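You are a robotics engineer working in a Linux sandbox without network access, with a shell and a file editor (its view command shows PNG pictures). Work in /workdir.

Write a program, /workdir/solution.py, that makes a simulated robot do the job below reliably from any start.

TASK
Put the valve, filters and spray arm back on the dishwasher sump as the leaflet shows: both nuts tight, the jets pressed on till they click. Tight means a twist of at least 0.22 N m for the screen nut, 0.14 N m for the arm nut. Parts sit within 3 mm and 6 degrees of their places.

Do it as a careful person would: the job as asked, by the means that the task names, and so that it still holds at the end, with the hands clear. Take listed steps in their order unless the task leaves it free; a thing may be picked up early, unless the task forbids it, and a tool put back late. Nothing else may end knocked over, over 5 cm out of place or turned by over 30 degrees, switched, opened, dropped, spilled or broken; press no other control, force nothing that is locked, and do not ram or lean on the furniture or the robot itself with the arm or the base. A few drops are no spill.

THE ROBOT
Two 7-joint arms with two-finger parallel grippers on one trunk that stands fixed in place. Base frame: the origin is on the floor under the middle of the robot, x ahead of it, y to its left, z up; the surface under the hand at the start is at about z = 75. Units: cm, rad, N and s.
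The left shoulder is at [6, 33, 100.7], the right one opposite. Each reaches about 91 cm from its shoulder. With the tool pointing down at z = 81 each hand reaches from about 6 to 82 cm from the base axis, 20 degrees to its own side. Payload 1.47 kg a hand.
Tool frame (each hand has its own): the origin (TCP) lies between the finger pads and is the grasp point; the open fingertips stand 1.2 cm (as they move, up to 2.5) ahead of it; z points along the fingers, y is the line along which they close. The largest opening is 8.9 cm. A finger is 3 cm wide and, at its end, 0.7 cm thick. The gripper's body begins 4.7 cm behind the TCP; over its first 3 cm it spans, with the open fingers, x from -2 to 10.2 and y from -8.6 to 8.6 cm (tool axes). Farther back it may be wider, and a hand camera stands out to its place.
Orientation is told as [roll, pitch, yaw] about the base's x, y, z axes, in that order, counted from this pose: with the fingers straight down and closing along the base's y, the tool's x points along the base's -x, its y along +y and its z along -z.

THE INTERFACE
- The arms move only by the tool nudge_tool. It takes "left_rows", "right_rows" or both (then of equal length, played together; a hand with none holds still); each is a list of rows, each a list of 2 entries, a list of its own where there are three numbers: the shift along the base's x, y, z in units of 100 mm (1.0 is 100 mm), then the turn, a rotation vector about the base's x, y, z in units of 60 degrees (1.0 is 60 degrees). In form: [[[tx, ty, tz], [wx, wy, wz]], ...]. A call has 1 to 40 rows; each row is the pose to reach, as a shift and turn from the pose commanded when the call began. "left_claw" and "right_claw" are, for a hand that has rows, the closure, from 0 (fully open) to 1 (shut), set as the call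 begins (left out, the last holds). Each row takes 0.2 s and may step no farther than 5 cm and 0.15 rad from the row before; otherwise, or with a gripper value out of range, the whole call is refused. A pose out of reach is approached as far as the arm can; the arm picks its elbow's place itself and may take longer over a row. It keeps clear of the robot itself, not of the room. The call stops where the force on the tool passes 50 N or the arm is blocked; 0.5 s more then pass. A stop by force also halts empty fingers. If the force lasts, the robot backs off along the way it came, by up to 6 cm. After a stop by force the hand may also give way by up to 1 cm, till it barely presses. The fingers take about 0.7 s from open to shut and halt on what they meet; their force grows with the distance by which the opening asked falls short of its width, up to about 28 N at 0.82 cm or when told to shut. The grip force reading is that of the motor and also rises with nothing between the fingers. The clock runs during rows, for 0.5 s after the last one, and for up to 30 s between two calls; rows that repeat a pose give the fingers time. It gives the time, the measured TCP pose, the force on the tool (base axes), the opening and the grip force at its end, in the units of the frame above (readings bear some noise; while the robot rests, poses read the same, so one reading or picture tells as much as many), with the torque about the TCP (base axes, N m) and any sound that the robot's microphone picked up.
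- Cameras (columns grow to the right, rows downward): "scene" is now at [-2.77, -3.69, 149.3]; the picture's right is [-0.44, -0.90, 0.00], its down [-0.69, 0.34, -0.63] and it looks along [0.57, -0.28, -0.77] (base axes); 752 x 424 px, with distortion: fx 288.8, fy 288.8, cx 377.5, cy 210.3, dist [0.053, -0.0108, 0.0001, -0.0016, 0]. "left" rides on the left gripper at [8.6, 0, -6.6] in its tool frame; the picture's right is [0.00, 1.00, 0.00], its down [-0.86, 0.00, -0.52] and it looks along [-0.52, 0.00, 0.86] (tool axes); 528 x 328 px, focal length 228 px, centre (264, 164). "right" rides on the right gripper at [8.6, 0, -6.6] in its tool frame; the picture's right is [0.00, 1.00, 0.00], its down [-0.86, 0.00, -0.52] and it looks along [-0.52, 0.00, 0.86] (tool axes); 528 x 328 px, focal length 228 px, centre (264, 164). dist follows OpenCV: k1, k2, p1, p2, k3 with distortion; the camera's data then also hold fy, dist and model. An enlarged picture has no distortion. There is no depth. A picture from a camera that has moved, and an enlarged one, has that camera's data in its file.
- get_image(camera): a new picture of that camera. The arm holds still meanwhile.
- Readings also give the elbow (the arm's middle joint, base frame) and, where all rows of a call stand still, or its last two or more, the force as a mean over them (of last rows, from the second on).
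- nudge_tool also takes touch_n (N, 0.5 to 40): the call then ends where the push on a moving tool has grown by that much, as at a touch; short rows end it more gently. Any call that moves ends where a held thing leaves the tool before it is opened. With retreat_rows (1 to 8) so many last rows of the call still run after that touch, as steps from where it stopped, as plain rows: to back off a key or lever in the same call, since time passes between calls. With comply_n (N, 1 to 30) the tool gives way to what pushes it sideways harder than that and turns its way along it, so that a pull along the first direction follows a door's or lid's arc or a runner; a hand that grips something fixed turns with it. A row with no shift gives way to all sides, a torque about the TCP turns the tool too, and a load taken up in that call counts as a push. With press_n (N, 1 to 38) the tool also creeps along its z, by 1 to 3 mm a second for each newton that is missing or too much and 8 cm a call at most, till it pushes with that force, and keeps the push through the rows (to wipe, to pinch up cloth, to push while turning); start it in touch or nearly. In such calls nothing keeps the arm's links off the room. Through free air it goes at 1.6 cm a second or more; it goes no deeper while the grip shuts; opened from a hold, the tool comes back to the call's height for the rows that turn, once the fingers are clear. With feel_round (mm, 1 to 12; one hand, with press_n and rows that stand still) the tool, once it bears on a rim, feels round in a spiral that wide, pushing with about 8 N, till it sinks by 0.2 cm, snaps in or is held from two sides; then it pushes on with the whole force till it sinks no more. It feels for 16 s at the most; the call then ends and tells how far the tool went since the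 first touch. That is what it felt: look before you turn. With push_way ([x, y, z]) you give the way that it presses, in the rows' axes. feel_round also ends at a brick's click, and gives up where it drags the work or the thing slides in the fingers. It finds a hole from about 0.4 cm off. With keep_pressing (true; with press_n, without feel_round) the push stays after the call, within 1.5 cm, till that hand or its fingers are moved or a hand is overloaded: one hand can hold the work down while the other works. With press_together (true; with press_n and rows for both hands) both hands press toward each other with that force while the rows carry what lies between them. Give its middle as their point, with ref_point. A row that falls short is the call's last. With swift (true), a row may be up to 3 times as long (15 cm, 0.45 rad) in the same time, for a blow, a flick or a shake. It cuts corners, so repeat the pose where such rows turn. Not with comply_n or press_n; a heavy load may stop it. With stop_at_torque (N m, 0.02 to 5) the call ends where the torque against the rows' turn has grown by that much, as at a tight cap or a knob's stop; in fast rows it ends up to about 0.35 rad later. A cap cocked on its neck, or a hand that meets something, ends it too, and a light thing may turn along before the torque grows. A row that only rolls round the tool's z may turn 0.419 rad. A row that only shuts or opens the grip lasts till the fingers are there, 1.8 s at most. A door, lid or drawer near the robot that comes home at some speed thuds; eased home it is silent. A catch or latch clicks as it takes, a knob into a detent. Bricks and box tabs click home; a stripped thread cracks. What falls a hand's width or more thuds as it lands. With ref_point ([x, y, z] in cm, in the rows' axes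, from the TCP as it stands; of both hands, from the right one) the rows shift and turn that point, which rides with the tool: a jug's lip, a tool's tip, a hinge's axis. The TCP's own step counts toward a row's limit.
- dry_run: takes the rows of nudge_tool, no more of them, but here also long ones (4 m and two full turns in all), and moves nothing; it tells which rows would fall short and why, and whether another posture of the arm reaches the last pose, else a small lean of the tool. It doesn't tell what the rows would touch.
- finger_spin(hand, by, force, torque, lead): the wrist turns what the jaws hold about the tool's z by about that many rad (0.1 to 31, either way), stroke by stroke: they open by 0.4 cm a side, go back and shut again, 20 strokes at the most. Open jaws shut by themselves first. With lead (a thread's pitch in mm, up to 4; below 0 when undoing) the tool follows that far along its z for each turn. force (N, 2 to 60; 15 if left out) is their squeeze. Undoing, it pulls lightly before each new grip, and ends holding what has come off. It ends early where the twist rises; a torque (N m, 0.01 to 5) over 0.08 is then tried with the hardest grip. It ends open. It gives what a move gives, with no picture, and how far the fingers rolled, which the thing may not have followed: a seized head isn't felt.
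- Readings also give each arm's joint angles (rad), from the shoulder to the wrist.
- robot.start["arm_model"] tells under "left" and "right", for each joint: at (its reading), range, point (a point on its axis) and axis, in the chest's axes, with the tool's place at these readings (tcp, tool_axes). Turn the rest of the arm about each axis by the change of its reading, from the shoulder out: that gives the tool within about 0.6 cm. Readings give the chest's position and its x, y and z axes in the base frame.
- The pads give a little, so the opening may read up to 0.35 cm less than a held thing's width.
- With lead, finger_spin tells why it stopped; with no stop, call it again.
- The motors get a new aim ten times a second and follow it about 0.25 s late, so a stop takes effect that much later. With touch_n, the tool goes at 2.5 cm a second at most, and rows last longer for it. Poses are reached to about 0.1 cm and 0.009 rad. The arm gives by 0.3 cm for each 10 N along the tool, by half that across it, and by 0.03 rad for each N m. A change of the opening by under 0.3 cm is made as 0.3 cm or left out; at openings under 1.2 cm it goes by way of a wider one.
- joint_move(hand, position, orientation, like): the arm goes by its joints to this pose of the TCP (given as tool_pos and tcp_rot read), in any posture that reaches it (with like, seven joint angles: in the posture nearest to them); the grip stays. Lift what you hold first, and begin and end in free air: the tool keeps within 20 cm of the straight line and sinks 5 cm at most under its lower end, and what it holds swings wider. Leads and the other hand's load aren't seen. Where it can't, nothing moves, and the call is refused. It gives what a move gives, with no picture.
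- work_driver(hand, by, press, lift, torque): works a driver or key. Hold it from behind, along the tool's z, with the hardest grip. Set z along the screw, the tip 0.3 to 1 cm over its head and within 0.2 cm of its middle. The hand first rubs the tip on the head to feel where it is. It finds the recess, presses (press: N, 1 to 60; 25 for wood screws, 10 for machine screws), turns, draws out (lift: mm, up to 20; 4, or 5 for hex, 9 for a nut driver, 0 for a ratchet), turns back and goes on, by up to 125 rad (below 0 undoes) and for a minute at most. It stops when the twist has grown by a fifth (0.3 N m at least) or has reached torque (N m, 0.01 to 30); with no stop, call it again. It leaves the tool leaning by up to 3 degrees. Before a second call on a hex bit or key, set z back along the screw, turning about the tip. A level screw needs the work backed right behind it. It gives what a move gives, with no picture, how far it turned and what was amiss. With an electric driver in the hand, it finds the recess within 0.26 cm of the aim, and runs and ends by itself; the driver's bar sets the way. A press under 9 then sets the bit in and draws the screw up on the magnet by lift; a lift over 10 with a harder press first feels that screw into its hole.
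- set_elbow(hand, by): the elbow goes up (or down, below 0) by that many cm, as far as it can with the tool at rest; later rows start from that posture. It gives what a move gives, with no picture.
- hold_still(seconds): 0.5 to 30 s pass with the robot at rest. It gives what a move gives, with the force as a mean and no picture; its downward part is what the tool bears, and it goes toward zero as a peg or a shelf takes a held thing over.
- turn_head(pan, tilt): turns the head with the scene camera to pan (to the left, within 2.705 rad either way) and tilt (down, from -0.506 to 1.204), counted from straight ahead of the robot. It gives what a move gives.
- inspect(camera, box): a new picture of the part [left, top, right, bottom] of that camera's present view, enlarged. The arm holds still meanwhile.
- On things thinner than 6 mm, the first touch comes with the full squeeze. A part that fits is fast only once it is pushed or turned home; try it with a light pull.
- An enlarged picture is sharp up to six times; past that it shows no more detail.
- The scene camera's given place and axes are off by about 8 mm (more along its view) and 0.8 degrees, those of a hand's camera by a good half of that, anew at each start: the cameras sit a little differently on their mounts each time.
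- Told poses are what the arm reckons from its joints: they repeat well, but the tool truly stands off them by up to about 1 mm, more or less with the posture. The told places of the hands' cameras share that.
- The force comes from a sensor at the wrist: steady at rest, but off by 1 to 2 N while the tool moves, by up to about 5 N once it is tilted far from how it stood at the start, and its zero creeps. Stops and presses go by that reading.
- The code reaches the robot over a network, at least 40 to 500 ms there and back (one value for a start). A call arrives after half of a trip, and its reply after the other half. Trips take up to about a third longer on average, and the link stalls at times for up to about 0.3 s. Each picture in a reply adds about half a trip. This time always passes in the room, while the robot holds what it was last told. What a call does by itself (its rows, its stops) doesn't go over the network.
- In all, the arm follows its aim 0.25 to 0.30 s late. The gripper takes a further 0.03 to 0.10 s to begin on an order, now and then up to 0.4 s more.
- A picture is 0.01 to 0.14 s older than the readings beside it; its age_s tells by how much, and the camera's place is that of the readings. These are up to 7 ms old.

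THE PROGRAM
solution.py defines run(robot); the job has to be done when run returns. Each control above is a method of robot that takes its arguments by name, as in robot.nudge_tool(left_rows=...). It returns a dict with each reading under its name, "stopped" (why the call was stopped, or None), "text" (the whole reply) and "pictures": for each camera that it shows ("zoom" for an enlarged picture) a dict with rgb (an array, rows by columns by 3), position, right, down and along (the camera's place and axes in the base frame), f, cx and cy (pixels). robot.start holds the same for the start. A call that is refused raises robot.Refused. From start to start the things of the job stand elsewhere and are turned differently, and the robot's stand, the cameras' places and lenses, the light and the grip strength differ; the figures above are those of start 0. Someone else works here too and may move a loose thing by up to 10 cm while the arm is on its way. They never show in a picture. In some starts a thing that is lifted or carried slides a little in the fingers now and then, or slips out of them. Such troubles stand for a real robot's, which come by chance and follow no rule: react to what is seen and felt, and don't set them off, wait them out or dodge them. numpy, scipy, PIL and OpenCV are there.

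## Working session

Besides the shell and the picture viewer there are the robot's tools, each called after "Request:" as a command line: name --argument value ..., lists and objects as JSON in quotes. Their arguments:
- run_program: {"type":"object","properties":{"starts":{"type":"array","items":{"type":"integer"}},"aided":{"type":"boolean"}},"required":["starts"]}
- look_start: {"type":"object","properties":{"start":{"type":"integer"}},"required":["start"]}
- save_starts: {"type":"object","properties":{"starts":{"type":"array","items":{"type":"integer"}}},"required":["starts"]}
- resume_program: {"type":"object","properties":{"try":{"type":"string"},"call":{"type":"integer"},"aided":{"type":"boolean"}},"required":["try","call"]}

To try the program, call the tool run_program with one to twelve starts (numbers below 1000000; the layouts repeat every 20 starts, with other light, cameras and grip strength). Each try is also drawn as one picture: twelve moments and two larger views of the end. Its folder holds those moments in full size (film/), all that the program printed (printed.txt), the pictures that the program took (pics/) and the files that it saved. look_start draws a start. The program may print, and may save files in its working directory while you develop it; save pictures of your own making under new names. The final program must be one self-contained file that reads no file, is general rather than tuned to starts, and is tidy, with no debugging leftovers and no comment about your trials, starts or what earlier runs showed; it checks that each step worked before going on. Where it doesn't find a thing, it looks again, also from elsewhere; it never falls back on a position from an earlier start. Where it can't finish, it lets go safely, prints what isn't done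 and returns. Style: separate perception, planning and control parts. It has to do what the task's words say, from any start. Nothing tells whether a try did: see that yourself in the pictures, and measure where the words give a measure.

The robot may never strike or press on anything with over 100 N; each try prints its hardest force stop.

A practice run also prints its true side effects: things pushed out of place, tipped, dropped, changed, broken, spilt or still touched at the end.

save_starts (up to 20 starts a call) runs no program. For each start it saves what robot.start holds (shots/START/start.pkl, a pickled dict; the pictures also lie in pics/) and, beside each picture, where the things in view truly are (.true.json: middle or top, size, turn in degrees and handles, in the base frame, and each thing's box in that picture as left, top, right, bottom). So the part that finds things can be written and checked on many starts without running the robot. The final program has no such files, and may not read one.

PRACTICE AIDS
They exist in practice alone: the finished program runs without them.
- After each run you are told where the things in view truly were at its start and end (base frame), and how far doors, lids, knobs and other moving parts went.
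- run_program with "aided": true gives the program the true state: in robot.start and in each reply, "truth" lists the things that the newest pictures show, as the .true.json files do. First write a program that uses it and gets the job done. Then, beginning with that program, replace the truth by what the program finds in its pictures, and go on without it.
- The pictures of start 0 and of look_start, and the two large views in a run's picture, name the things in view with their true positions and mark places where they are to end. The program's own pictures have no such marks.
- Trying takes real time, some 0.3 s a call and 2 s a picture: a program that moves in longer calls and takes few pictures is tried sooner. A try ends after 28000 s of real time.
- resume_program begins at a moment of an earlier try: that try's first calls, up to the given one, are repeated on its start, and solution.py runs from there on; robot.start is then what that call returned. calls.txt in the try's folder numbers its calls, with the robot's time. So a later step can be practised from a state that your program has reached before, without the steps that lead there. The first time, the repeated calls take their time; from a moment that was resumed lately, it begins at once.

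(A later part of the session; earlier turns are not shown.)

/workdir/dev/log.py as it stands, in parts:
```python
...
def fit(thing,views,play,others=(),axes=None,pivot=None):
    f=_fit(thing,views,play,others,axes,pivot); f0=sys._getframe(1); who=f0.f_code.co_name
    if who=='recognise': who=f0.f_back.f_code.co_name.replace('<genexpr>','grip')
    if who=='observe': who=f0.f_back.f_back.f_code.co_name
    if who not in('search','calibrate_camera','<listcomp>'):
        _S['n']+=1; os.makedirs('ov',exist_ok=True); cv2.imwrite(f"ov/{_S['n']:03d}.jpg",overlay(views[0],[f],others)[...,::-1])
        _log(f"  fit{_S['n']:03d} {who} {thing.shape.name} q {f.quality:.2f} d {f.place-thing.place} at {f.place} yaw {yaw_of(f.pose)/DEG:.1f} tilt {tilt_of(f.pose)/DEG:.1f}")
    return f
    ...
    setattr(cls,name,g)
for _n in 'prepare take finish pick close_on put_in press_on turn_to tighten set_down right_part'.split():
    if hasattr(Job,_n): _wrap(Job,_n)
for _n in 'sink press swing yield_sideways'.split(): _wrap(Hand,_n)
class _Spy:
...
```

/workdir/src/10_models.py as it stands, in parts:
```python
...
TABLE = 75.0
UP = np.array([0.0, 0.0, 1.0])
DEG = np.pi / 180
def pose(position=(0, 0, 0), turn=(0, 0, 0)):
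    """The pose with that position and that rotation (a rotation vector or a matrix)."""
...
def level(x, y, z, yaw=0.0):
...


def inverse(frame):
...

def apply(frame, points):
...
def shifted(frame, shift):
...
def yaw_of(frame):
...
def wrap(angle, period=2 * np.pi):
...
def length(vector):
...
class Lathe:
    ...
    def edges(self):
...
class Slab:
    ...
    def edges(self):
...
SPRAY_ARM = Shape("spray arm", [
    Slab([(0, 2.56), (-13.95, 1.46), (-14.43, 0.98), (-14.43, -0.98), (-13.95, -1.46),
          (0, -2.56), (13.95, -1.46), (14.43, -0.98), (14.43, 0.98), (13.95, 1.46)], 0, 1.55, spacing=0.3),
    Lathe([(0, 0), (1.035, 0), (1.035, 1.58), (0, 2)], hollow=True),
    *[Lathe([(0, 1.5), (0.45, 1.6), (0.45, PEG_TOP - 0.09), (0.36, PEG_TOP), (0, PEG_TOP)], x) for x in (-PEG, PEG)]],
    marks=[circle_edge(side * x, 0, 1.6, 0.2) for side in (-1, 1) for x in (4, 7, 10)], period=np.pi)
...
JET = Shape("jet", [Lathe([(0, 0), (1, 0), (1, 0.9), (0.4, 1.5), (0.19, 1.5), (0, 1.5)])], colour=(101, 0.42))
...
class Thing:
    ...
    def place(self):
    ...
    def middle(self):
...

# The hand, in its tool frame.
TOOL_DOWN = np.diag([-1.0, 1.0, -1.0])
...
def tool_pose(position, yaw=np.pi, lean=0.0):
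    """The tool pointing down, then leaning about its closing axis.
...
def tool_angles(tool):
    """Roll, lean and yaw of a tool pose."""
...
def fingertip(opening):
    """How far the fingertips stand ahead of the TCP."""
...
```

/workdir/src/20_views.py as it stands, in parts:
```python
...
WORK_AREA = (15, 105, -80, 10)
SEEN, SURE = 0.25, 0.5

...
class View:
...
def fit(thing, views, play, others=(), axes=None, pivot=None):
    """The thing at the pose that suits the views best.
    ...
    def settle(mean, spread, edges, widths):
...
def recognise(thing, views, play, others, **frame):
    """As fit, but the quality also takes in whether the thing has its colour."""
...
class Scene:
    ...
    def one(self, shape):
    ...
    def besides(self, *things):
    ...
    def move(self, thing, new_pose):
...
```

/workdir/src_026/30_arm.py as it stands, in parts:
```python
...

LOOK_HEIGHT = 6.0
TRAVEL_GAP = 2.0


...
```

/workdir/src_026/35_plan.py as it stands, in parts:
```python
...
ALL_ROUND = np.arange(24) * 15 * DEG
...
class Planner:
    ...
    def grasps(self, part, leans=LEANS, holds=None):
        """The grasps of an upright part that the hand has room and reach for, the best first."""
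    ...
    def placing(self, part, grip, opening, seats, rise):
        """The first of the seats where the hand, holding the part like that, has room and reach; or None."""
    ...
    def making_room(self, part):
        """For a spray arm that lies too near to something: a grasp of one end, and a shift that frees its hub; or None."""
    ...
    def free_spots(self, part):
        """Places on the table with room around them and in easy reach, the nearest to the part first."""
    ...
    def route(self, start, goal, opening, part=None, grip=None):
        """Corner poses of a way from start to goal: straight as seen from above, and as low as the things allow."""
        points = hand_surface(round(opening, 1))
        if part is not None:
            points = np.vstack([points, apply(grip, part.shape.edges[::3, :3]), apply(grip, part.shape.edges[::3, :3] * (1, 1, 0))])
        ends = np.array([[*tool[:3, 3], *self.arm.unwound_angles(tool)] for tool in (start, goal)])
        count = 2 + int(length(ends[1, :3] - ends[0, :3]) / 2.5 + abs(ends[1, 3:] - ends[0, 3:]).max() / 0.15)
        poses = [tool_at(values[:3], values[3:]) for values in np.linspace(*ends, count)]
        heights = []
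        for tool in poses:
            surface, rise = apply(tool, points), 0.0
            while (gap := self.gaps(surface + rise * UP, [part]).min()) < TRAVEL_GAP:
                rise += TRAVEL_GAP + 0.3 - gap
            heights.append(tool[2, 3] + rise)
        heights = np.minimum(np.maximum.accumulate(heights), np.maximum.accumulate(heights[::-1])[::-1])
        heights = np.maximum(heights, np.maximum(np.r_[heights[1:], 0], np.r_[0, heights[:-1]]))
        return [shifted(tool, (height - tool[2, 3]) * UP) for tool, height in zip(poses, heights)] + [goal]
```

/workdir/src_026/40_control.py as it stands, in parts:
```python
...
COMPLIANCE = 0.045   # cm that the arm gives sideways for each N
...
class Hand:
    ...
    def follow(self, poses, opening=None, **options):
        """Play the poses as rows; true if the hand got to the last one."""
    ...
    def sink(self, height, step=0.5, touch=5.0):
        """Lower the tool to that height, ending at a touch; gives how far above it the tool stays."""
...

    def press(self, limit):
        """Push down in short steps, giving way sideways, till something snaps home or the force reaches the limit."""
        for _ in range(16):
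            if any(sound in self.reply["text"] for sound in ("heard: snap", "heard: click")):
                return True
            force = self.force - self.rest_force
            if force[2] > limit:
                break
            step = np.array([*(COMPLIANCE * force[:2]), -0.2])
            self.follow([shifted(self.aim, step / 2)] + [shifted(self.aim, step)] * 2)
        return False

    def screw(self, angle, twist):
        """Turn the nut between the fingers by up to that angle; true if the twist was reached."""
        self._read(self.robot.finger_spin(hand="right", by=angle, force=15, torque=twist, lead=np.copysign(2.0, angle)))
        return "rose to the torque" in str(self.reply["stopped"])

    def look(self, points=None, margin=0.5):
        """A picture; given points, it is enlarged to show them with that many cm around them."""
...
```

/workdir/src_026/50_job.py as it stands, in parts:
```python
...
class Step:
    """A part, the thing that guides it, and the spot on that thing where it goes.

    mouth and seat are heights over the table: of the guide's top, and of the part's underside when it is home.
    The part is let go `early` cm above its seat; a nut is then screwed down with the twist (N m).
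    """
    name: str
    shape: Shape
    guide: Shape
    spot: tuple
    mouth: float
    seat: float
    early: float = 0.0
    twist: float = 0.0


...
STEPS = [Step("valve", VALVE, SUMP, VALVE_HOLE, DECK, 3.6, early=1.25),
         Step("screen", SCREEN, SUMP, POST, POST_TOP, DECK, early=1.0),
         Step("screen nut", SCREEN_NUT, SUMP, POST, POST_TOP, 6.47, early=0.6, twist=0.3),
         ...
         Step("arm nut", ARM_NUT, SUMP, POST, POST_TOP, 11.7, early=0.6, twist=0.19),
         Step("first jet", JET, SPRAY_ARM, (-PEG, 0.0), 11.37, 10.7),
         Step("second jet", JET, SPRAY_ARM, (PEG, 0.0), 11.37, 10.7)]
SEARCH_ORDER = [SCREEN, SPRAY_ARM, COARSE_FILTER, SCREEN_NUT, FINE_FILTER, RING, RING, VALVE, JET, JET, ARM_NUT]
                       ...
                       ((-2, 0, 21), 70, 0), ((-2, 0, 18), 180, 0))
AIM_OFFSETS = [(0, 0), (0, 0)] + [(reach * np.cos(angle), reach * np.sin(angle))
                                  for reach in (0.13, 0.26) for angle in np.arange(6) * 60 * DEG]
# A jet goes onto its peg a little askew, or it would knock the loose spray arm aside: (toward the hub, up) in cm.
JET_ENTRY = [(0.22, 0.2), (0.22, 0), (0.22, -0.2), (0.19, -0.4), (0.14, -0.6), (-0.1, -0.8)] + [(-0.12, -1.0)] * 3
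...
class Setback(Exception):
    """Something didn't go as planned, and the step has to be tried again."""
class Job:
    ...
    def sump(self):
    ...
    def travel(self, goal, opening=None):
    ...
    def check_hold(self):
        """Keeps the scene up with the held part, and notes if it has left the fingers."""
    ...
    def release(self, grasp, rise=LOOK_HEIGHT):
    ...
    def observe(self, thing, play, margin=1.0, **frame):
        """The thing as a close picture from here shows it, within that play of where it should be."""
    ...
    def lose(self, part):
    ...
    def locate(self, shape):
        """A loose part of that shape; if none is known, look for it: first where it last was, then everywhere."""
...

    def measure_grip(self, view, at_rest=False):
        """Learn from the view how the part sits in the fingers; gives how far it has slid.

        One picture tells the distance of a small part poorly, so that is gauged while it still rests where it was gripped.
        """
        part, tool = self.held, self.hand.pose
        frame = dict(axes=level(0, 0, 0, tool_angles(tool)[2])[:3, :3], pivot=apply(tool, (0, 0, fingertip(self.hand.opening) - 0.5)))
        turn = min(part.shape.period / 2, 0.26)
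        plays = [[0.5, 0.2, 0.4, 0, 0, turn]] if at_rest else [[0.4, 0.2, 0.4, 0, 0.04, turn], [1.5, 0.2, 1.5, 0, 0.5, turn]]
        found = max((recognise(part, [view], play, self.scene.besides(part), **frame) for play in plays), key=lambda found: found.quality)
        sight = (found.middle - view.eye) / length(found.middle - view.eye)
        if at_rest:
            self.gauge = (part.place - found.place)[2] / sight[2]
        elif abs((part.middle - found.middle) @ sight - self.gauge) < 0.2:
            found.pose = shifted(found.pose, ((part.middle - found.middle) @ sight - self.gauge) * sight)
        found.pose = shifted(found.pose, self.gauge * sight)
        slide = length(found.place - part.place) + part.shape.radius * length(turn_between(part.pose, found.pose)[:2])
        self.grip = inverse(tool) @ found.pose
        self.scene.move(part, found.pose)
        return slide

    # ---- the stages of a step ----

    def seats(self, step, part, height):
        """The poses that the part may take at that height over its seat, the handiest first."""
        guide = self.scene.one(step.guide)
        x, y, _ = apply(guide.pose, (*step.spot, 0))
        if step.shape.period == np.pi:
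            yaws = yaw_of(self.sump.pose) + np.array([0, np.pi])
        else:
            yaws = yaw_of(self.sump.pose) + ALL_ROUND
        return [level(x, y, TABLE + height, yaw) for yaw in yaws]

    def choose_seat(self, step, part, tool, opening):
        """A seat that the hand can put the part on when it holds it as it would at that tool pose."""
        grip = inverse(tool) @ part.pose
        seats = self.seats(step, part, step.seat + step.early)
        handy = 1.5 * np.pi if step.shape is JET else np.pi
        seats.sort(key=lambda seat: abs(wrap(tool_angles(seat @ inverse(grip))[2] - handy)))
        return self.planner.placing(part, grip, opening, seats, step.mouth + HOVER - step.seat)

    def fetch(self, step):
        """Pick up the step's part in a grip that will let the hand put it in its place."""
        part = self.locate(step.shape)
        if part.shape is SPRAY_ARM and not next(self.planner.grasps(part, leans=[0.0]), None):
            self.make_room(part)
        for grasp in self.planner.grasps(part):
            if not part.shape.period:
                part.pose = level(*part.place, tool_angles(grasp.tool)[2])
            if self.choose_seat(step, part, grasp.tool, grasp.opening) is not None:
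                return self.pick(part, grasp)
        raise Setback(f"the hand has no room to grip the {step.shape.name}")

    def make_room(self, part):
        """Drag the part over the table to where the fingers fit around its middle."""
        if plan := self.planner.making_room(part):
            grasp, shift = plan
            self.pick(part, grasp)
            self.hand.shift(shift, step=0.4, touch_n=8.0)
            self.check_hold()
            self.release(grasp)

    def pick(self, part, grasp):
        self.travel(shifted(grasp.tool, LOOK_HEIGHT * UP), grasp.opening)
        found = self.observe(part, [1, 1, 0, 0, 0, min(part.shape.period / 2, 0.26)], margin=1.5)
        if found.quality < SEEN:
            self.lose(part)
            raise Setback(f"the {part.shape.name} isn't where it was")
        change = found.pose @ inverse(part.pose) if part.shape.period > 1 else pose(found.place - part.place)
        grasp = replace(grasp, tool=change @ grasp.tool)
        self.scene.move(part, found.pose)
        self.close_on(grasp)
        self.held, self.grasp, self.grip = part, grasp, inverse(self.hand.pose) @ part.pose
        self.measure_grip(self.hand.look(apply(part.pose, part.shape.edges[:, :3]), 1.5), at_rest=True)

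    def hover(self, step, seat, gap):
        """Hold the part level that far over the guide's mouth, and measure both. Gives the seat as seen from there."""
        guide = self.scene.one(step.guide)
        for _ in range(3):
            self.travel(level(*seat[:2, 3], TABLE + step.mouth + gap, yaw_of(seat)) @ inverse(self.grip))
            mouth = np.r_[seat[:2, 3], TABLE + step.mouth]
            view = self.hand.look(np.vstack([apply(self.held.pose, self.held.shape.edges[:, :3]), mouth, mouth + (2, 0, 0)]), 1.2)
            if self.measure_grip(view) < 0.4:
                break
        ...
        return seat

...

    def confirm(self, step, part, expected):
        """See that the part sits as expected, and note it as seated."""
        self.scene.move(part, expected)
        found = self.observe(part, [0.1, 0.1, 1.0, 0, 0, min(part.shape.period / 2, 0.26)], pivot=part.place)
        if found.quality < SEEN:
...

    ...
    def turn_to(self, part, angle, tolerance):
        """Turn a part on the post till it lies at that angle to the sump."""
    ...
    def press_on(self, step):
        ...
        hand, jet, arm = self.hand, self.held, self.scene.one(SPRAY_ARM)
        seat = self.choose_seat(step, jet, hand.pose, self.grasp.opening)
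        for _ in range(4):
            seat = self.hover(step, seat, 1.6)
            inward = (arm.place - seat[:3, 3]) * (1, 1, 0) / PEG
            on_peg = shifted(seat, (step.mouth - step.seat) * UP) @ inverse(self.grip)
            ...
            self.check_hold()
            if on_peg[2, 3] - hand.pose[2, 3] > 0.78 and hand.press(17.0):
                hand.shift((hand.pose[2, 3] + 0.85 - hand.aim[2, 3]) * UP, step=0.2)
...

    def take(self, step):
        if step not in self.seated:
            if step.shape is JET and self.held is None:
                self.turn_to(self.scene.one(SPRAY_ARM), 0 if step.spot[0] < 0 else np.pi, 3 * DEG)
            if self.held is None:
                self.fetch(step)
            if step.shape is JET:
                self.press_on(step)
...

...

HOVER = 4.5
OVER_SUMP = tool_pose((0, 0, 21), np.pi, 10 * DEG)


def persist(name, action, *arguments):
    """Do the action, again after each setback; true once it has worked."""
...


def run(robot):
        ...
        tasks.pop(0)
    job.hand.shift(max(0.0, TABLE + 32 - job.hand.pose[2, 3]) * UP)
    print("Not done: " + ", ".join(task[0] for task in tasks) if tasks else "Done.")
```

```bash
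cd /workdir && cat > dev/ed.py <<'EOF'
def sub(path, old, new, count=1):
    path='/workdir/src/'+path
    s=open(path).read(); assert s.count(old)>=1, (path, old[:80]); open(path,'w').write(s.replace(old,new,count))
def between(path, start, end, new):
    path='/workdir/src/'+path
    s=open(path).read(); a=s.index(start); b=s.index(end,a+1) if end else len(s); open(path,'w').write(s[:a]+new+s[b:])
EOF
python3 - <<'EOF'
exec(open('/workdir/dev/ed.py').read())
between('40_control.py','    def press(self, limit):','    def screw(','''    def press(self, push, height=TABLE):
        """Work down in short steps with that force at most, giving way sideways.

        True once the tool is at the height or something snaps home; false if it bears on something that gives it no lead.
        """
        for _ in range(20):
            force = self.force - self.rest_force
            if self.pose[2, 3] < height + 0.1 or any(sound in self.reply["text"] for sound in ("heard: snap", "heard: click")):
                return True
            if force[2] > 0.85 * push and length(force[:2]) < 0.5:
                break
            step = np.array([*(COMPLIANCE * force[:2]), max(-0.2, COMPLIANCE * (force[2] - push))])
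            self.follow([shifted(self.aim, step / 2)] + [shifted(self.aim, step)] * 2)
        return False

    def insert(self, height, push):
        """Lower the tool to that height, easing the held part past whatever it catches on; true if it got there."""
        for _ in range(4):
            if self.sink(height, step=0.15, touch=push) < 0.15:
                return True
            if not self.press(push, max(height, self.pose[2, 3] - 0.6)):
                break
        return False

''')
sub('30_arm.py','LOOK_HEIGHT = 6.0\nTRAVEL_GAP = 2.0\n','LOOK_HEIGHT = 6.5\nTRAVEL_GAP = 2.0\nTRAVEL_FLOOR = TABLE + 6.5   # clears any loose part, wherever it may have been moved\n')
sub('35_plan.py','''            surface, rise = apply(tool, points), 0.0
''','''            surface = apply(tool, points)
            rise = max(0.0, TRAVEL_FLOOR - surface[:, 2].min())
''')
J='50_job.py'
sub(J,'''    The part is let go `early` cm above its seat; a nut is then screwed down with the twist (N m).
''','''    The part goes in with at most the push (N) and is let go `early` cm above its seat; a nut then gets the twist (N m).
''')
sub(J,'''    early: float = 0.0
''','''    early: float = 0.0
    push: float = 7.0
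''')
sub(J,'DECK, early=1.0)','DECK, early=1.0, push=3.0)')
sub(J,'11.37, 10.7),','11.37, 10.7, push=18.0),'); sub(J,'11.37, 10.7)]','11.37, 10.7, push=18.0)]')
between(J,'AIM_OFFSETS = ','# A jet goes','''OVER_SUMP = tool_pose((0, 0, 21), np.pi, 10 * DEG)
HOVER = 4.5
AIM_OFFSETS = [(0, 0), (0, 0), (0.17, 0), (-0.17, 0), (0, 0.17), (0, -0.17), (0.3, 0), (-0.3, 0)]
''')
sub(J,'''HOVER = 4.5
OVER_SUMP = tool_pose((0, 0, 21), np.pi, 10 * DEG)


def persist''','def persist')
between(J,'    def measure_grip(','    # ---- the stages','''    def measure_grip(self, view, at_rest=False):
        """Learn from the view how the part sits in the fingers; gives how far it has slid or swung.

        One picture tells the distance of a small part poorly. That is gauged while the part still rests where it was
        gripped, and later a slide is taken to be straight down or up unless the picture clearly says otherwise.
        """
        part, tool = self.held, self.hand.pose
        axes, pads = level(0, 0, 0, tool_angles(tool)[2])[:3, :3], apply(tool, (0, 0, fingertip(self.hand.opening) - 0.5))
        turn = part.shape.period / 2 if part.shape.period < 1 else 0.1 if at_rest else 0.03

        def refit(start, play=(0.4, 0.15, 0.4, 0, 0.04, turn)):
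            return recognise(start, [view], play, self.scene.besides(part), axes=axes, pivot=pads)

        found = refit(part)
        for play in () if at_rest else ((0.3, 0, 1.5, 0, 0, turn), (0.2, 0, 0.3, 0, 0.6, 0)):
            rival = refit(part, play)
            if parting(rival, found) > 0.3 and (rival := refit(rival)).quality > found.quality + 0.02:
                found = rival
        if found.quality < SEEN:
            raise Setback(f"the {part.shape.name} isn't to be made out between the fingers")
        if part.shape.radius < 4:
            sight = (found.middle - view.eye) / length(found.middle - view.eye)
            drift = apply(found.pose @ inverse(part.pose), pads) - pads
            if at_rest:
                self.gauge = -drift[2] / sight[2]
            upright = -(drift @ axes[:, 0]) / (sight @ axes[:, 0])
            found.pose = shifted(found.pose, sight * (upright if abs(upright - self.gauge) < 0.3 and not at_rest else self.gauge))
        slide = parting(found, part)
        self.grip = inverse(tool) @ found.pose
        self.scene.move(part, found.pose)
        return slide

''')
between(J,'    def seats(self','    def fetch(','''    def choose_seat(self, step, part, tool, opening):
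        """Where to let go of the part when the hand holds it as it would at that tool pose; or None."""
        grip = inverse(tool) @ part.pose
        x, y, _ = apply(self.scene.one(step.guide).pose, (*step.spot, 0))
        yaws = yaw_of(self.sump.pose) + (np.array([0, np.pi]) if step.shape.period == np.pi else ALL_ROUND)
        handy = 1.5 * np.pi if step.shape is JET else np.pi
        yaws = sorted(yaws, key=lambda yaw: abs(wrap(tool_angles(level(0, 0, 0, yaw) @ inverse(grip))[2] - handy)))
        heights = TABLE + step.seat + step.early + np.array([0] if step.shape is JET else [0, 0.15, 0.3])
        seats = (level(x, y, height, yaw) for yaw in yaws for height in heights)
        return self.planner.placing(part, grip, opening, seats, step.mouth + HOVER - step.seat)

''')
between(J,'    def fetch(','    def pick(','''    def fetch(self, step):
        """Pick up the step's part in a grip that will let the hand put it in its place."""
        part = self.locate(step.shape)
        if part.shape in (SPRAY_ARM, JET) and not next(self.planner.grasps(part, leans=[0.0]), None):
            (self.drag_aside if part.shape is SPRAY_ARM else self.carry_aside)(part)
        for grasp in self.planner.grasps(part):
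            if not part.shape.period:
                part.pose = level(*part.place, tool_angles(grasp.tool)[2])
            if self.choose_seat(step, part, grasp.tool, grasp.opening) is not None:
                return self.pick(part, grasp)
        self.lose(part)
        raise Setback(f"the hand has no room to grip the {step.shape.name}")

    def drag_aside(self, part):
        """Drag a long part over the table to where the fingers fit around its middle."""
        if plan := self.planner.making_room(part):
            grasp, shift = plan
            self.pick(part, grasp)
            self.hand.shift(shift, step=0.4, touch_n=8.0)
            self.check_hold()
            self.release(grasp)

    def carry_aside(self, part):
        """Carry a small part to a place with room all round it."""
        spots = [shifted(part.pose, spot - part.place) for spot in self.planner.free_spots(part)[:12]]
        for grasp in self.planner.grasps(part):
            spot = self.planner.placing(part, inverse(grasp.tool) @ part.pose, grasp.opening, spots, LOOK_HEIGHT)
            if spot is not None:
                self.pick(part, grasp)
                return self.set_down(spot @ inverse(self.grip))

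    def set_down(self, tool):
        """Lower the held part till it stands, with the tool near that pose, and let go."""
        self.travel(shifted(tool, 2 * UP))
        self.hand.sink(tool[2, 3] - 0.5, step=0.15, touch=3.0)
        self.check_hold()
        self.release(self.grasp)

    def put_back(self):
        if self.held is not None:
            self.set_down(self.grasp.tool)

''')
between(J,'    def hover(','    def confirm(','''    def sight(self, step, seat):
        """Measure the held part and its guide in one picture. Gives the seat as seen there, and how far the part has slid."""
        part, guide = self.held, self.scene.one(step.guide)
        mouth = np.r_[seat[:2, 3], TABLE + step.mouth]
        view = self.hand.look(np.vstack([apply(part.pose, part.shape.edges[:, :3]), mouth, mouth + (2, 0, 0)]), 1.2)
        slide = self.measure_grip(view)
        swing = 0.1 if guide.shape is SPRAY_ARM else 0
        seen = fit(guide, [view], [0.25, 0.25, 0, 0, 0, swing], self.scene.besides(guide), pivot=guide.place)
        if seen.quality > CLEAR:
            seat = level(*apply(seen.pose, (*step.spot, 0))[:2], seat[2, 3], yaw_of(seat))
        return seat, slide

    def hover(self, step, gap):
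        """Hold the part level that far over the guide's mouth; gives the seat as seen from there."""
        for _ in range(3):
            seat = self.choose_seat(step, self.held, self.hand.pose, self.grasp.opening)
            if seat is None:
                break
            self.travel(level(*seat[:2, 3], TABLE + step.mouth + gap, yaw_of(seat)) @ inverse(self.grip))
            seat, slide = self.sight(step, seat)
            if slide < 0.3:
                return seat
        raise Setback(f"the {step.name} sits badly in the fingers")

    def put_in(self, step):
        """Lower the held part onto its post or into its hole, let go, and see that it is there."""
        hand, part = self.hand, self.held
        seat, start = self.hover(step, HOVER), TABLE + step.mouth + 0.6
        for offset in AIM_OFFSETS:
            goal = shifted(seat, (*offset, 0)) @ inverse(self.grip)
            hand.settle(shifted(goal, (start - seat[2, 3]) * UP))
            entered = hand.insert(goal[2, 3], step.push)
            self.check_hold()
            if entered:
                self.release(self.grasp)
                height = TABLE + step.seat + (step.early if step.twist else 0)
                return self.confirm(step, part, level(*seat[:2, 3], height, yaw_of(part.pose)))
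            hand.shift((hand.pose[2, 3] + 0.8 - hand.aim[2, 3]) * UP, step=0.3)
            self.check_hold()
            seat, _ = self.sight(step, seat)
            start = part.place[2]
        raise Setback(f"the {step.name} doesn't go in")

''')
sub(J,"found = self.observe(part, [0.1, 0.1, 1.0, 0,","found = self.observe(part, [0.1, 0.1, step.early + 0.6, 0,")
sub(J,'''        seat = self.choose_seat(step, jet, hand.pose, self.grasp.opening)
        for _ in range(4):
            seat = self.hover(step, seat, 1.6)
''','''        for _ in range(4):
            seat = self.hover(step, 1.6)
''')
sub(J,'hand.press(17.0)','hand.press(step.push)')
sub(J,'''        if step not in self.seated:
            if step.shape is JET and self.held is None:
                self.turn_to(self.scene.one(SPRAY_ARM), 0 if step.spot[0] < 0 else np.pi, 3 * DEG)
            if self.held is None:
                self.fetch(step)
''','''        self.put_back()
        if step not in self.seated:
            if step.shape is JET:
                self.turn_to(self.scene.one(SPRAY_ARM), 0 if step.spot[0] < 0 else np.pi, 3 * DEG)
            self.fetch(step)
''')
sub(J,'''    job.hand.shift(max(0.0, TABLE + 32''','''    persist("letting go", job.put_back)
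    job.hand.shift(max(0.0, TABLE + 32''')
sub('20_views.py','SEEN, SURE = 0.25, 0.5','SEEN, CLEAR, SURE = 0.25, 0.35, 0.5')
sub('10_models.py','''# The hand, in its tool frame.''','''def parting(first, second):
    """How far two poses of one thing lie apart, in place and in tilt, as a way in cm."""
    return length(first.place - second.place) + first.shape.radius * length(first.pose[:3, 2] - second.pose[:3, 2])


# The hand, in its tool frame.''')
EOF
sed -i "s/'<genexpr>','grip'/'refit','grip'/; s/set_down right_part/set_down right_part drag_aside carry_aside/; s/for _n in 'sink press swing yield_sideways'/for _n in 'sink press swing yield_sideways'/" dev/log.py && dev/mk.sh && OMP_NUM_THREADS=1 python3 dev/s3.py 1 6
```

```text
ok
 1 | lea 0.71 0.5 | sum 0.68 | scr 0.78 | spr 0.43 | coa 0.54 | scr 0.64 | fin 0.66 | rin 0.75 | rin 0.77 | val 0.77 | jet 0.49 | jet 0.48 | arm 0.64 56s
    false: spr 0.12 coa 0.06 scr 0.12 fin 0.15 rin 0.15 val 0.23 [ 46. -54.] arm 0.19
 6 | lea 0.64 1.3 | sum 0.64 1.0 | scr 0.74 | spr 0.36 | coa 0.48 | scr 0.60 | fin 0.65 | rin 0.73 | rin 0.73 | val 0.70 | jet 0.45 | jet 0.44 | arm 0.60 56s
    false: spr 0.13 coa 0.02 scr 0.12 fin 0.20 [ 27. -40.] rin 0.12 val 0.06 arm 0.24 [26. -5.]
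```

Request:
run_program --starts '[1,5,0,6]' --aided true

```text
start 1: the program ran to its end; ended at 725 s after 309 calls; force stops 2, the hardest at 50 N; side effects: none; picture: runs/027_start1/film.png
truly, at the start (base frame, cm): check valve middle [40.1, -16.3, 76.3], turned 35.0 degrees; filter screen middle [93.0, -28.8, 75.9], turned 8.0 degrees; fine filter middle [50.0, -33.6, 77.8], turned -179.0 degrees; coarse filter middle [38.2, -26.9, 78.0], turned -86.0 degrees; thrust ring middle [45.2, -26.5, 75.4], turned 143.0 degrees; spray arm middle [67.7, -12.7, 76.1], turned -179.0 degrees; thrust ring middle [39.6, -42.2, 75.4], turned -122.0 degrees; screen nut middle [45.5, -54.4, 75.9], turned 135.0 degrees; arm nut middle [34.2, -10.7, 76.0], turned -85.0 degrees; spray jet middle [51.5, -22.0, 75.7], turned 126.0 degrees; spray jet middle [47.7, -8.1, 75.7], turned 162.0 degrees; dishwasher leaflet middle [75.1, -50.2, 88.3], turned -174.0 degrees; dishwasher sump middle [67.0, -27.2, 81.4], turned -180.0 degrees
truly, at the end (base frame, cm): check valve middle [74.9, -21.8, 79.9], turned 31.0 degrees; filter screen middle [67.0, -25.0, 82.1], turned -180.0 degrees; fine filter middle [60.7, -25.1, 79.4], turned -179.0 degrees; coarse filter middle [60.8, -25.1, 80.2], turned 0.0 degrees; thrust ring middle [47.3, -23.8, 75.4], turned 150.0 degrees; spray arm middle [67.7, -12.7, 76.1], turned -179.0 degrees; thrust ring middle [39.6, -42.2, 75.4], turned -122.0 degrees; screen nut middle [69.5, -25.0, 82.4], turned 67.0 degrees; arm nut middle [34.2, -10.7, 76.0], turned -85.0 degrees; spray jet middle [51.5, -22.0, 75.7], turned 126.0 degrees; spray jet middle [47.7, -8.1, 75.7], turned 162.0 degrees; dishwasher sump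 middle [67.0, -27.2, 81.4], turned 180.0 degrees; dishwasher leaflet middle [75.1, -50.2, 88.3], turned -174.0 degrees
lower ring: the lower ring doesn't go in
lower ring: the fingers didn't get hold
lower ring: the fingers didn't get hold
lower ring: the fingers didn't get hold
lower ring: the fingers didn't get hold
lower ring: the fingers didn't get hold
lower ring: the fingers didn't get hold
lower ring: the fingers didn't get hold
Not done: lower ring, spray arm, upper ring, arm nut, first jet, second jet, last check

start 5: the program ran to its end; ended at 844 s after 284 calls; force stops 0; side effects: none; picture: runs/027_start5/film.png
truly, at the start (base frame, cm): check valve middle [37.5, -18.4, 76.3], turned -58.0 degrees; filter screen middle [84.4, -32.8, 75.9], turned -84.0 degrees; fine filter middle [44.4, -27.7, 77.8], turned 112.0 degrees; coarse filter middle [33.9, -24.4, 78.0], turned 159.0 degrees; thrust ring middle [36.4, -36.2, 75.4], turned -120.0 degrees; spray arm middle [66.6, -15.4, 76.1], turned -177.0 degrees; thrust ring middle [23.2, -10.5, 75.4], turned -38.0 degrees; screen nut middle [38.8, -54.2, 75.9], turned 24.0 degrees; arm nut middle [50.2, -46.8, 76.0], turned -95.0 degrees; spray jet middle [39.9, -13.1, 75.7], turned -92.0 degrees; spray jet middle [45.8, -19.1, 75.7], turned -43.0 degrees; dishwasher leaflet middle [68.0, -61.9, 88.3], turned 178.0 degrees; dishwasher sump middle [62.0, -32.2, 81.4], turned -180.0 degrees
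truly, at the end (base frame, cm): check valve middle [70.0, -26.8, 79.9], turned -79.0 degrees; filter screen middle [62.1, -30.0, 82.1], turned 180.0 degrees; fine filter middle [55.9, -30.0, 79.4], turned 112.0 degrees; coarse filter middle [55.9, -30.1, 80.2], turned -179.0 degrees; thrust ring middle [64.5, -30.0, 83.7], turned -119.0 degrees; spray arm middle [64.5, -30.0, 85.2], turned 1.0 degrees; thrust ring middle [64.5, -30.0, 86.1], turned 140.0 degrees; screen nut middle [64.5, -30.0, 82.4], turned -4.0 degrees; arm nut middle [64.5, -30.0, 87.7], turned -128.0 degrees; spray jet middle [77.3, -29.8, 86.5], turned 178.0 degrees; spray jet middle [51.7, -30.2, 86.5], turned 47.0 degrees; dishwasher sump middle [62.0, -32.1, 81.4], turned 180.0 degrees; dishwasher leaflet middle [68.0, -61.9, 88.3], turned 178.0 degrees
Done.

start 0: the program ran to its end; ended at 919 s after 349 calls; force stops 0; side effects: none; picture: runs/027_start0/film.png
truly, at the start (base frame, cm): check valve middle [48.3, -29.0, 76.3], turned 135.0 degrees; filter screen middle [94.4, -35.2, 75.9], turned -24.0 degrees; fine filter middle [45.3, -44.7, 77.8], turned -165.0 degrees; coarse filter middle [31.4, -31.6, 78.0], turned -145.0 degrees; thrust ring middle [34.0, -45.8, 75.4], turned -93.0 degrees; spray arm middle [59.7, -20.3, 76.1], turned -178.0 degrees; thrust ring middle [40.1, -20.0, 75.4], turned -177.0 degrees; screen nut middle [39.9, -27.4, 75.9], turned -119.0 degrees; arm nut middle [42.2, -35.6, 76.0], turned 104.0 degrees; spray jet middle [63.8, -49.5, 75.7], turned 20.0 degrees; spray jet middle [32.3, -50.5, 75.7], turned -150.0 degrees; dishwasher leaflet middle [58.9, -65.2, 88.3], turned 179.0 degrees
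truly, at the end (base frame, cm): check valve middle [75.0, -31.8, 79.9], turned 142.0 degrees; filter screen middle [67.1, -35.0, 82.1], turned -180.0 degrees; fine filter middle [60.9, -35.0, 79.4], turned -164.0 degrees; coarse filter middle [60.9, -34.9, 80.2], turned -179.0 degrees; thrust ring middle [69.5, -35.0, 86.1], turned 74.0 degrees; spray arm middle [69.5, -35.0, 85.2], turned 1.0 degrees; thrust ring middle [69.6, -35.0, 83.7], turned -174.0 degrees; screen nut middle [69.5, -35.0, 82.4], turned -126.0 degrees; arm nut middle [69.5, -35.0, 87.7], turned 144.0 degrees; spray jet middle [82.3, -34.8, 86.5], turned -71.0 degrees; spray jet middle [56.7, -35.3, 86.5], turned -60.0 degrees; dishwasher sump middle [67.0, -37.1, 81.4], turned -180.0 degrees; dishwasher leaflet middle [58.9, -65.2, 88.3], turned 179.0 degrees
Done.

start 6: the program ran to its end; ended at 869 s after 303 calls; force stops 0; side effects: none; picture: runs/027_start6/film.png
truly, at the start (base frame, cm): check valve middle [34.9, -13.6, 76.3], turned 28.0 degrees; filter screen middle [92.9, -32.8, 75.9], turned -79.0 degrees; fine filter middle [49.1, -34.2, 77.8], turned -172.0 degrees; coarse filter middle [34.0, -41.8, 78.0], turned 157.0 degrees; thrust ring middle [50.1, -27.4, 75.4], turned -1.0 degrees; spray arm middle [65.2, -11.9, 76.1], turned 180.0 degrees; thrust ring middle [32.9, -26.0, 75.4], turned -49.0 degrees; screen nut middle [43.4, -25.4, 75.9], turned 26.0 degrees; arm nut middle [45.1, -17.6, 76.0], turned 115.0 degrees; spray jet middle [83.1, -7.4, 75.7], turned -163.0 degrees; spray jet middle [45.7, -48.7, 75.7], turned 111.0 degrees; dishwasher leaflet middle [70.1, -58.5, 88.3], turned -177.0 degrees; dishwasher sump middle [67.0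, -27.2, 81.4], turned -180.0 degrees
truly, at the end (base frame, cm): check valve middle [75.0, -21.8, 79.9], turned 32.0 degrees; filter screen middle [66.9, -25.0, 82.1], turned -180.0 degrees; fine filter middle [60.8, -25.0, 79.4], turned -171.0 degrees; coarse filter middle [60.8, -25.1, 80.2], turned -179.0 degrees; thrust ring middle [69.5, -25.0, 86.1], turned -31.0 degrees; spray arm middle [69.4, -24.9, 85.2], turned 1.0 degrees; thrust ring middle [69.6, -25.0, 83.7], turned -48.0 degrees; screen nut middle [69.5, -24.9, 82.4], turned 23.0 degrees; arm nut middle [69.5, -24.9, 87.7], turned 122.0 degrees; spray jet middle [56.6, -25.1, 86.5], turned -148.0 degrees; spray jet middle [82.3, -24.8, 86.5], turned -80.0 degrees; dishwasher sump middle [67.0, -27.1, 81.4], turned -180.0 degrees; dishwasher leaflet middle [70.1, -58.5, 88.3], turned -177.0 degrees
Done.
```

View /workdir/runs/027_start0/film.png

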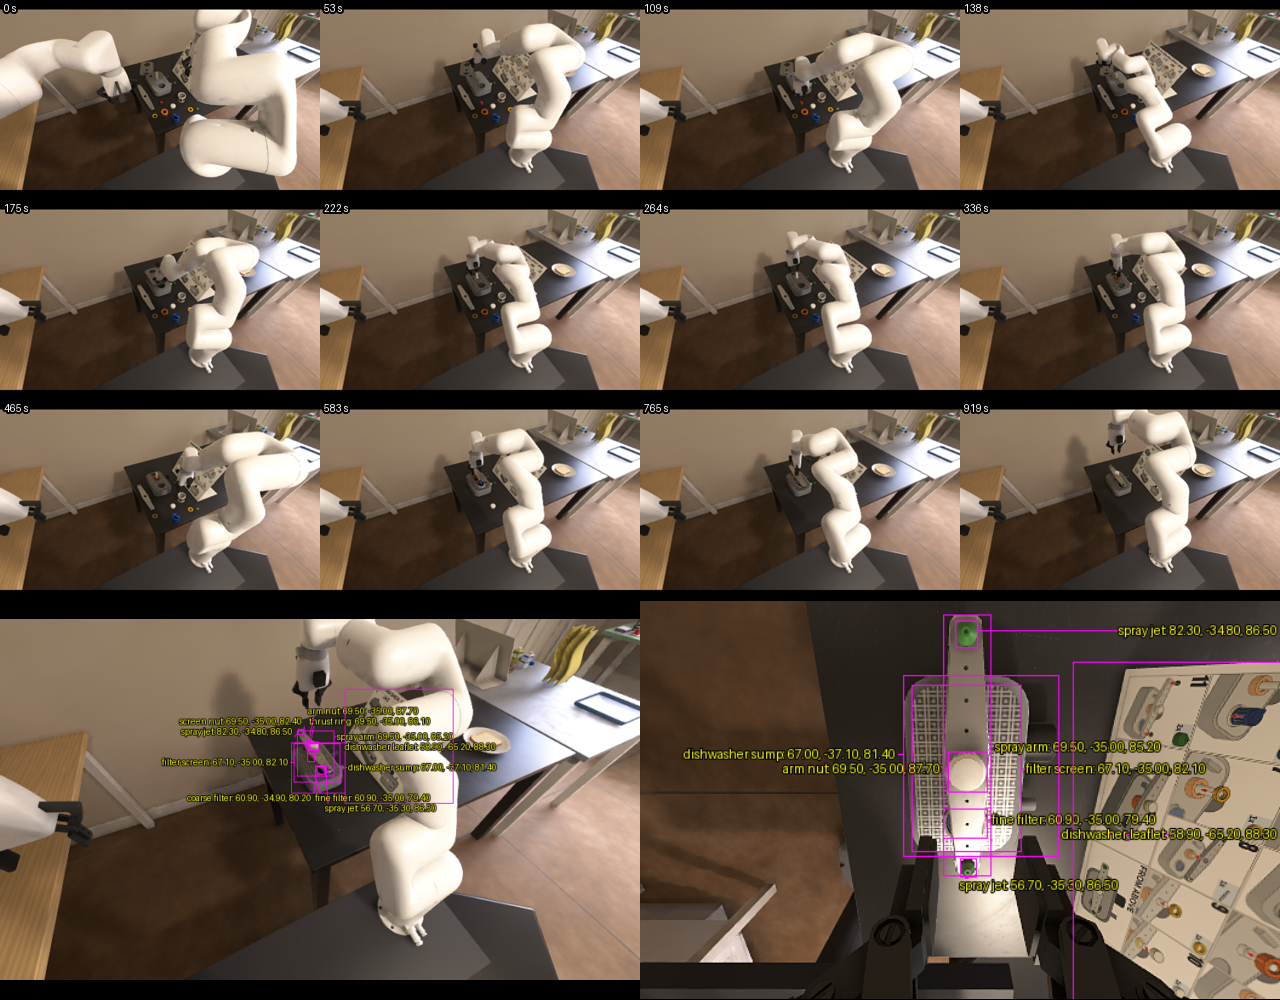

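```bash
cd /workdir && awk '/take lower ring/{f=1} f' runs/027_start1/log.txt | cut -c1-170 | head -60
```

```text
[474] take lower ring
[474] pick ring
[478]   fit049 pick ring q 0.76 d [ 0.02 -0.05  0.  ] at [ 45.24 -26.49  75.  ] yaw 135.0 tilt 0.0
[478] close_on
[484]      sink -> -0.03 [ 45.29 -26.5   77.55] [ -0.  -0. 135.] F [0.6 0.4 0.6] w 5.21
[486]      close_on -> None [ 45.25 -26.51  77.52] [ -0.  -0. 135.] F [0.5 0.4 0.7] w 3.55
[486]   fit050 grip ring q 0.72 d [0.04 0.03 0.03] at [ 45.28 -26.46  75.03] yaw 135.0 tilt 0.1
[486] put_in lower ring
[486]         truth thrust ring [ 69.5 -25.1  92.7] -172.0 0
[492]   fit051 grip ring q 0.66 d [ 0.03 -0.05  0.01] at [ 69.57 -25.1   92.28] yaw 179.6 tilt 0.2
[492]   fit052 grip ring q 0.49 d [ 0.12 -0.    0.11] at [ 69.67 -25.05  92.38] yaw 179.6 tilt 0.1
[492]   fit053 grip ring q 0.50 d [ 0.13 -0.    0.11] at [ 69.67 -25.05  92.38] yaw 179.6 tilt 0.4
[492]   fit054 sight sump q 0.53 d [0.04 0.   0.  ] at [ 69.59 -25.    75.03] yaw -0.1 tilt 0.0
[492]         truth thrust ring [ 69.5 -25.   88.8] -172.0 0
[496]         truth thrust ring [ 69.6 -25.   87.7] -167.0 20
[499]      through [ 69.67 -24.99  89.72] F [0.3 0.1 1. ] w 3.52 ['stopped in row 13 (right hand): TOUCH']
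[499]      sink -> 3.81 [ 69.67 -24.99  89.72] [   0.    0. -180.] F [0.3 0.1 1. ] w 3.52
[513]      press -> False [ 69.63 -25.01  89.62] [  -0.    1. -180.] F [0.2 0.  7.8] w 3.52
[513]         truth thrust ring [ 69.6 -25.   88.3] -167.0 19
[515]   fit055 grip ring q 0.26 d [-0.14  0.01 -0.32] at [ 69.5  -25.01  87.53] yaw -179.9 tilt 0.1
[515]   fit056 grip ring q 0.23 d [-0.08 -0.   -0.43] at [ 69.56 -25.02  87.42] yaw -179.9 tilt 0.5
[515]   fit057 grip ring q 0.54 d [-0.17 -0.    0.07] at [ 69.46 -25.02  87.93] yaw -179.9 tilt 19.5
[515]   fit058 grip ring q 0.60 d [0.05 0.03 0.04] at [ 69.51 -24.99  87.97] yaw -179.9 tilt 18.9
[515]   fit059 sight sump q 0.60 d [ 0.03 -0.    0.  ] at [ 69.58 -25.    75.03] yaw -0.1 tilt 0.0
[517]         truth thrust ring [ 69.6 -25.   84.2] -168.0 2
[524]      sink -> 0.32 [ 68.92 -25.01  86.13] [ -1.  19. 180.] F [-2.3  0.2  5.5] w 3.52
[529]      press -> False [ 68.9  -25.01  86.13] [ -0.  20. 180.] F [0.7 0.2 7.6] w 3.52
[529]         truth thrust ring [ 69.4 -25.   84.9] -168.0 2
[531]   fit060 grip ring q 0.57 d [ 0.04  0.   -0.03] at [ 69.48 -24.99  84.38] yaw 179.7 tilt 0.8
[531]   fit061 grip ring q 0.57 d [ 0.04 -0.   -0.01] at [ 69.48 -24.99  84.39] yaw 179.7 tilt 0.6
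[531]   fit062 grip ring q 0.58 d [ 0.06 -0.    0.03] at [ 69.5  -24.99  84.44] yaw 179.7 tilt 1.0
[531]   fit063 sight sump q 0.56 d [0.02 0.   0.  ] at [ 69.56 -25.    75.03] yaw -0.1 tilt 0.0
[531]         truth thrust ring [ 69.6 -25.   84.7] -167.0 3
[536]      sink -> 0.21 [ 68.99 -25.03  86.13] [  0.  18. 180.] F [-7.9 -0.5  3.8] w 3.52
[540]      press -> False [ 68.98 -25.03  86.11] [  0.  19. 180.] F [-7.2 -0.3  7.7] w 3.52
[542]   fit064 grip ring q 0.53 d [0.05 0.03 0.07] at [ 69.57 -24.99  84.26] yaw 179.8 tilt 0.2
[542]   fit065 grip ring q 0.50 d [ 0.07 -0.    0.18] at [ 69.6  -25.02  84.37] yaw 179.8 tilt 0.4
[542]   fit066 grip ring q 0.50 d [ 0.07 -0.    0.16] at [ 69.59 -25.02  84.35] yaw 179.8 tilt 0.6
[542]   fit067 sight sump q 0.49 d [ 0.01 -0.    0.  ] at [ 69.55 -25.01  75.03] yaw -0.1 tilt 0.0
[547]      sink -> 0.15 [ 68.88 -25.01  86.09] [ -0.  19. 180.] F [-0.5  0.2  4. ] w 3.52
[552]      press -> False [ 68.88 -25.02  86.08] [ -0.  19. 180.] F [-0.4  0.5  7.3] w 3.52
[554]   fit068 grip ring q 0.55 d [ 0.02 -0.03  0.08] at [ 69.45 -24.98  84.35] yaw 179.8 tilt 0.4
[554]   fit069 grip ring q 0.50 d [-0.02  0.   -0.03] at [ 69.41 -24.95  84.23] yaw 179.8 tilt 0.4
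[554]   fit070 grip ring q 0.49 d [-0.03  0.   -0.04] at [ 69.4  -24.95  84.23] yaw 179.8 tilt 0.5
[554]   fit071 sight sump q 0.59 d [ 0.   -0.01  0.  ] at [ 69.55 -25.01  75.03] yaw -0.1 tilt 0.0
[560]      sink -> 0.19 [ 68.97 -24.95  86.09] [  0.  19. 180.] F [-5.2 -2.8  4.8] w 3.52
[567]      press -> False [ 68.96 -24.95  86.09] [  0.  19. 180.] F [-3.4 -3.   8.9] w 3.52
[569]   fit072 grip ring q 0.53 d [0.02 0.02 0.03] at [ 69.51 -24.94  84.38] yaw 179.5 tilt 0.2
[569]   fit073 grip ring q 0.52 d [ 0.04 -0.    0.11] at [ 69.54 -24.95  84.47] yaw 179.5 tilt 0.2
[569]   fit074 grip ring q 0.52 d [ 0.03 -0.    0.08] at [ 69.52 -24.95  84.44] yaw 179.5 tilt 0.2
[569]   fit075 sight sump q 0.59 d [0.02 0.   0.  ] at [ 69.56 -25.    75.03] yaw -0.1 tilt 0.0
[574]      sink -> 0.21 [ 68.95 -25.03  86.11] [ -0.  19. 180.] F [-3.1  2.2  3.8] w 3.52
[581]      press -> False [ 68.94 -25.03  86.11] [ -0.  19. 180.] F [-2.8  1.3  8.3] w 3.52
[583]   fit076 grip ring q 0.56 d [ 0.02 -0.01  0.13] at [ 69.49 -25.02  84.41] yaw 180.0 tilt 0.4
[583]   fit077 grip ring q 0.55 d [ 0.01 -0.    0.1 ] at [ 69.48 -25.01  84.38] yaw 180.0 tilt 0.3
[583]   fit078 grip ring q 0.55 d [ 0.01 -0.    0.08] at [ 69.48 -25.01  84.36] yaw 180.0 tilt 0.5
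[583]   fit079 sight sump q 0.58 d [0.   0.01 0.  ] at [ 69.54 -25.    75.03] yaw -0.1 tilt 0.0
[588]      sink -> 0.28 [ 69.04 -25.05  86.09] [  0.  18. 180.] F [-16.7   0.9   8.8] w 3.48
[596]      press -> False [ 69.03 -25.05  86.09] [  0.  19. 180.] F [-13.3   1.2  11. ] w 3.48
[598]   fit080 grip ring q 0.49 d [ 0.05 -0.01  0.08] at [ 69.62 -25.02  84.12] yaw 179.9 tilt 0.3
```

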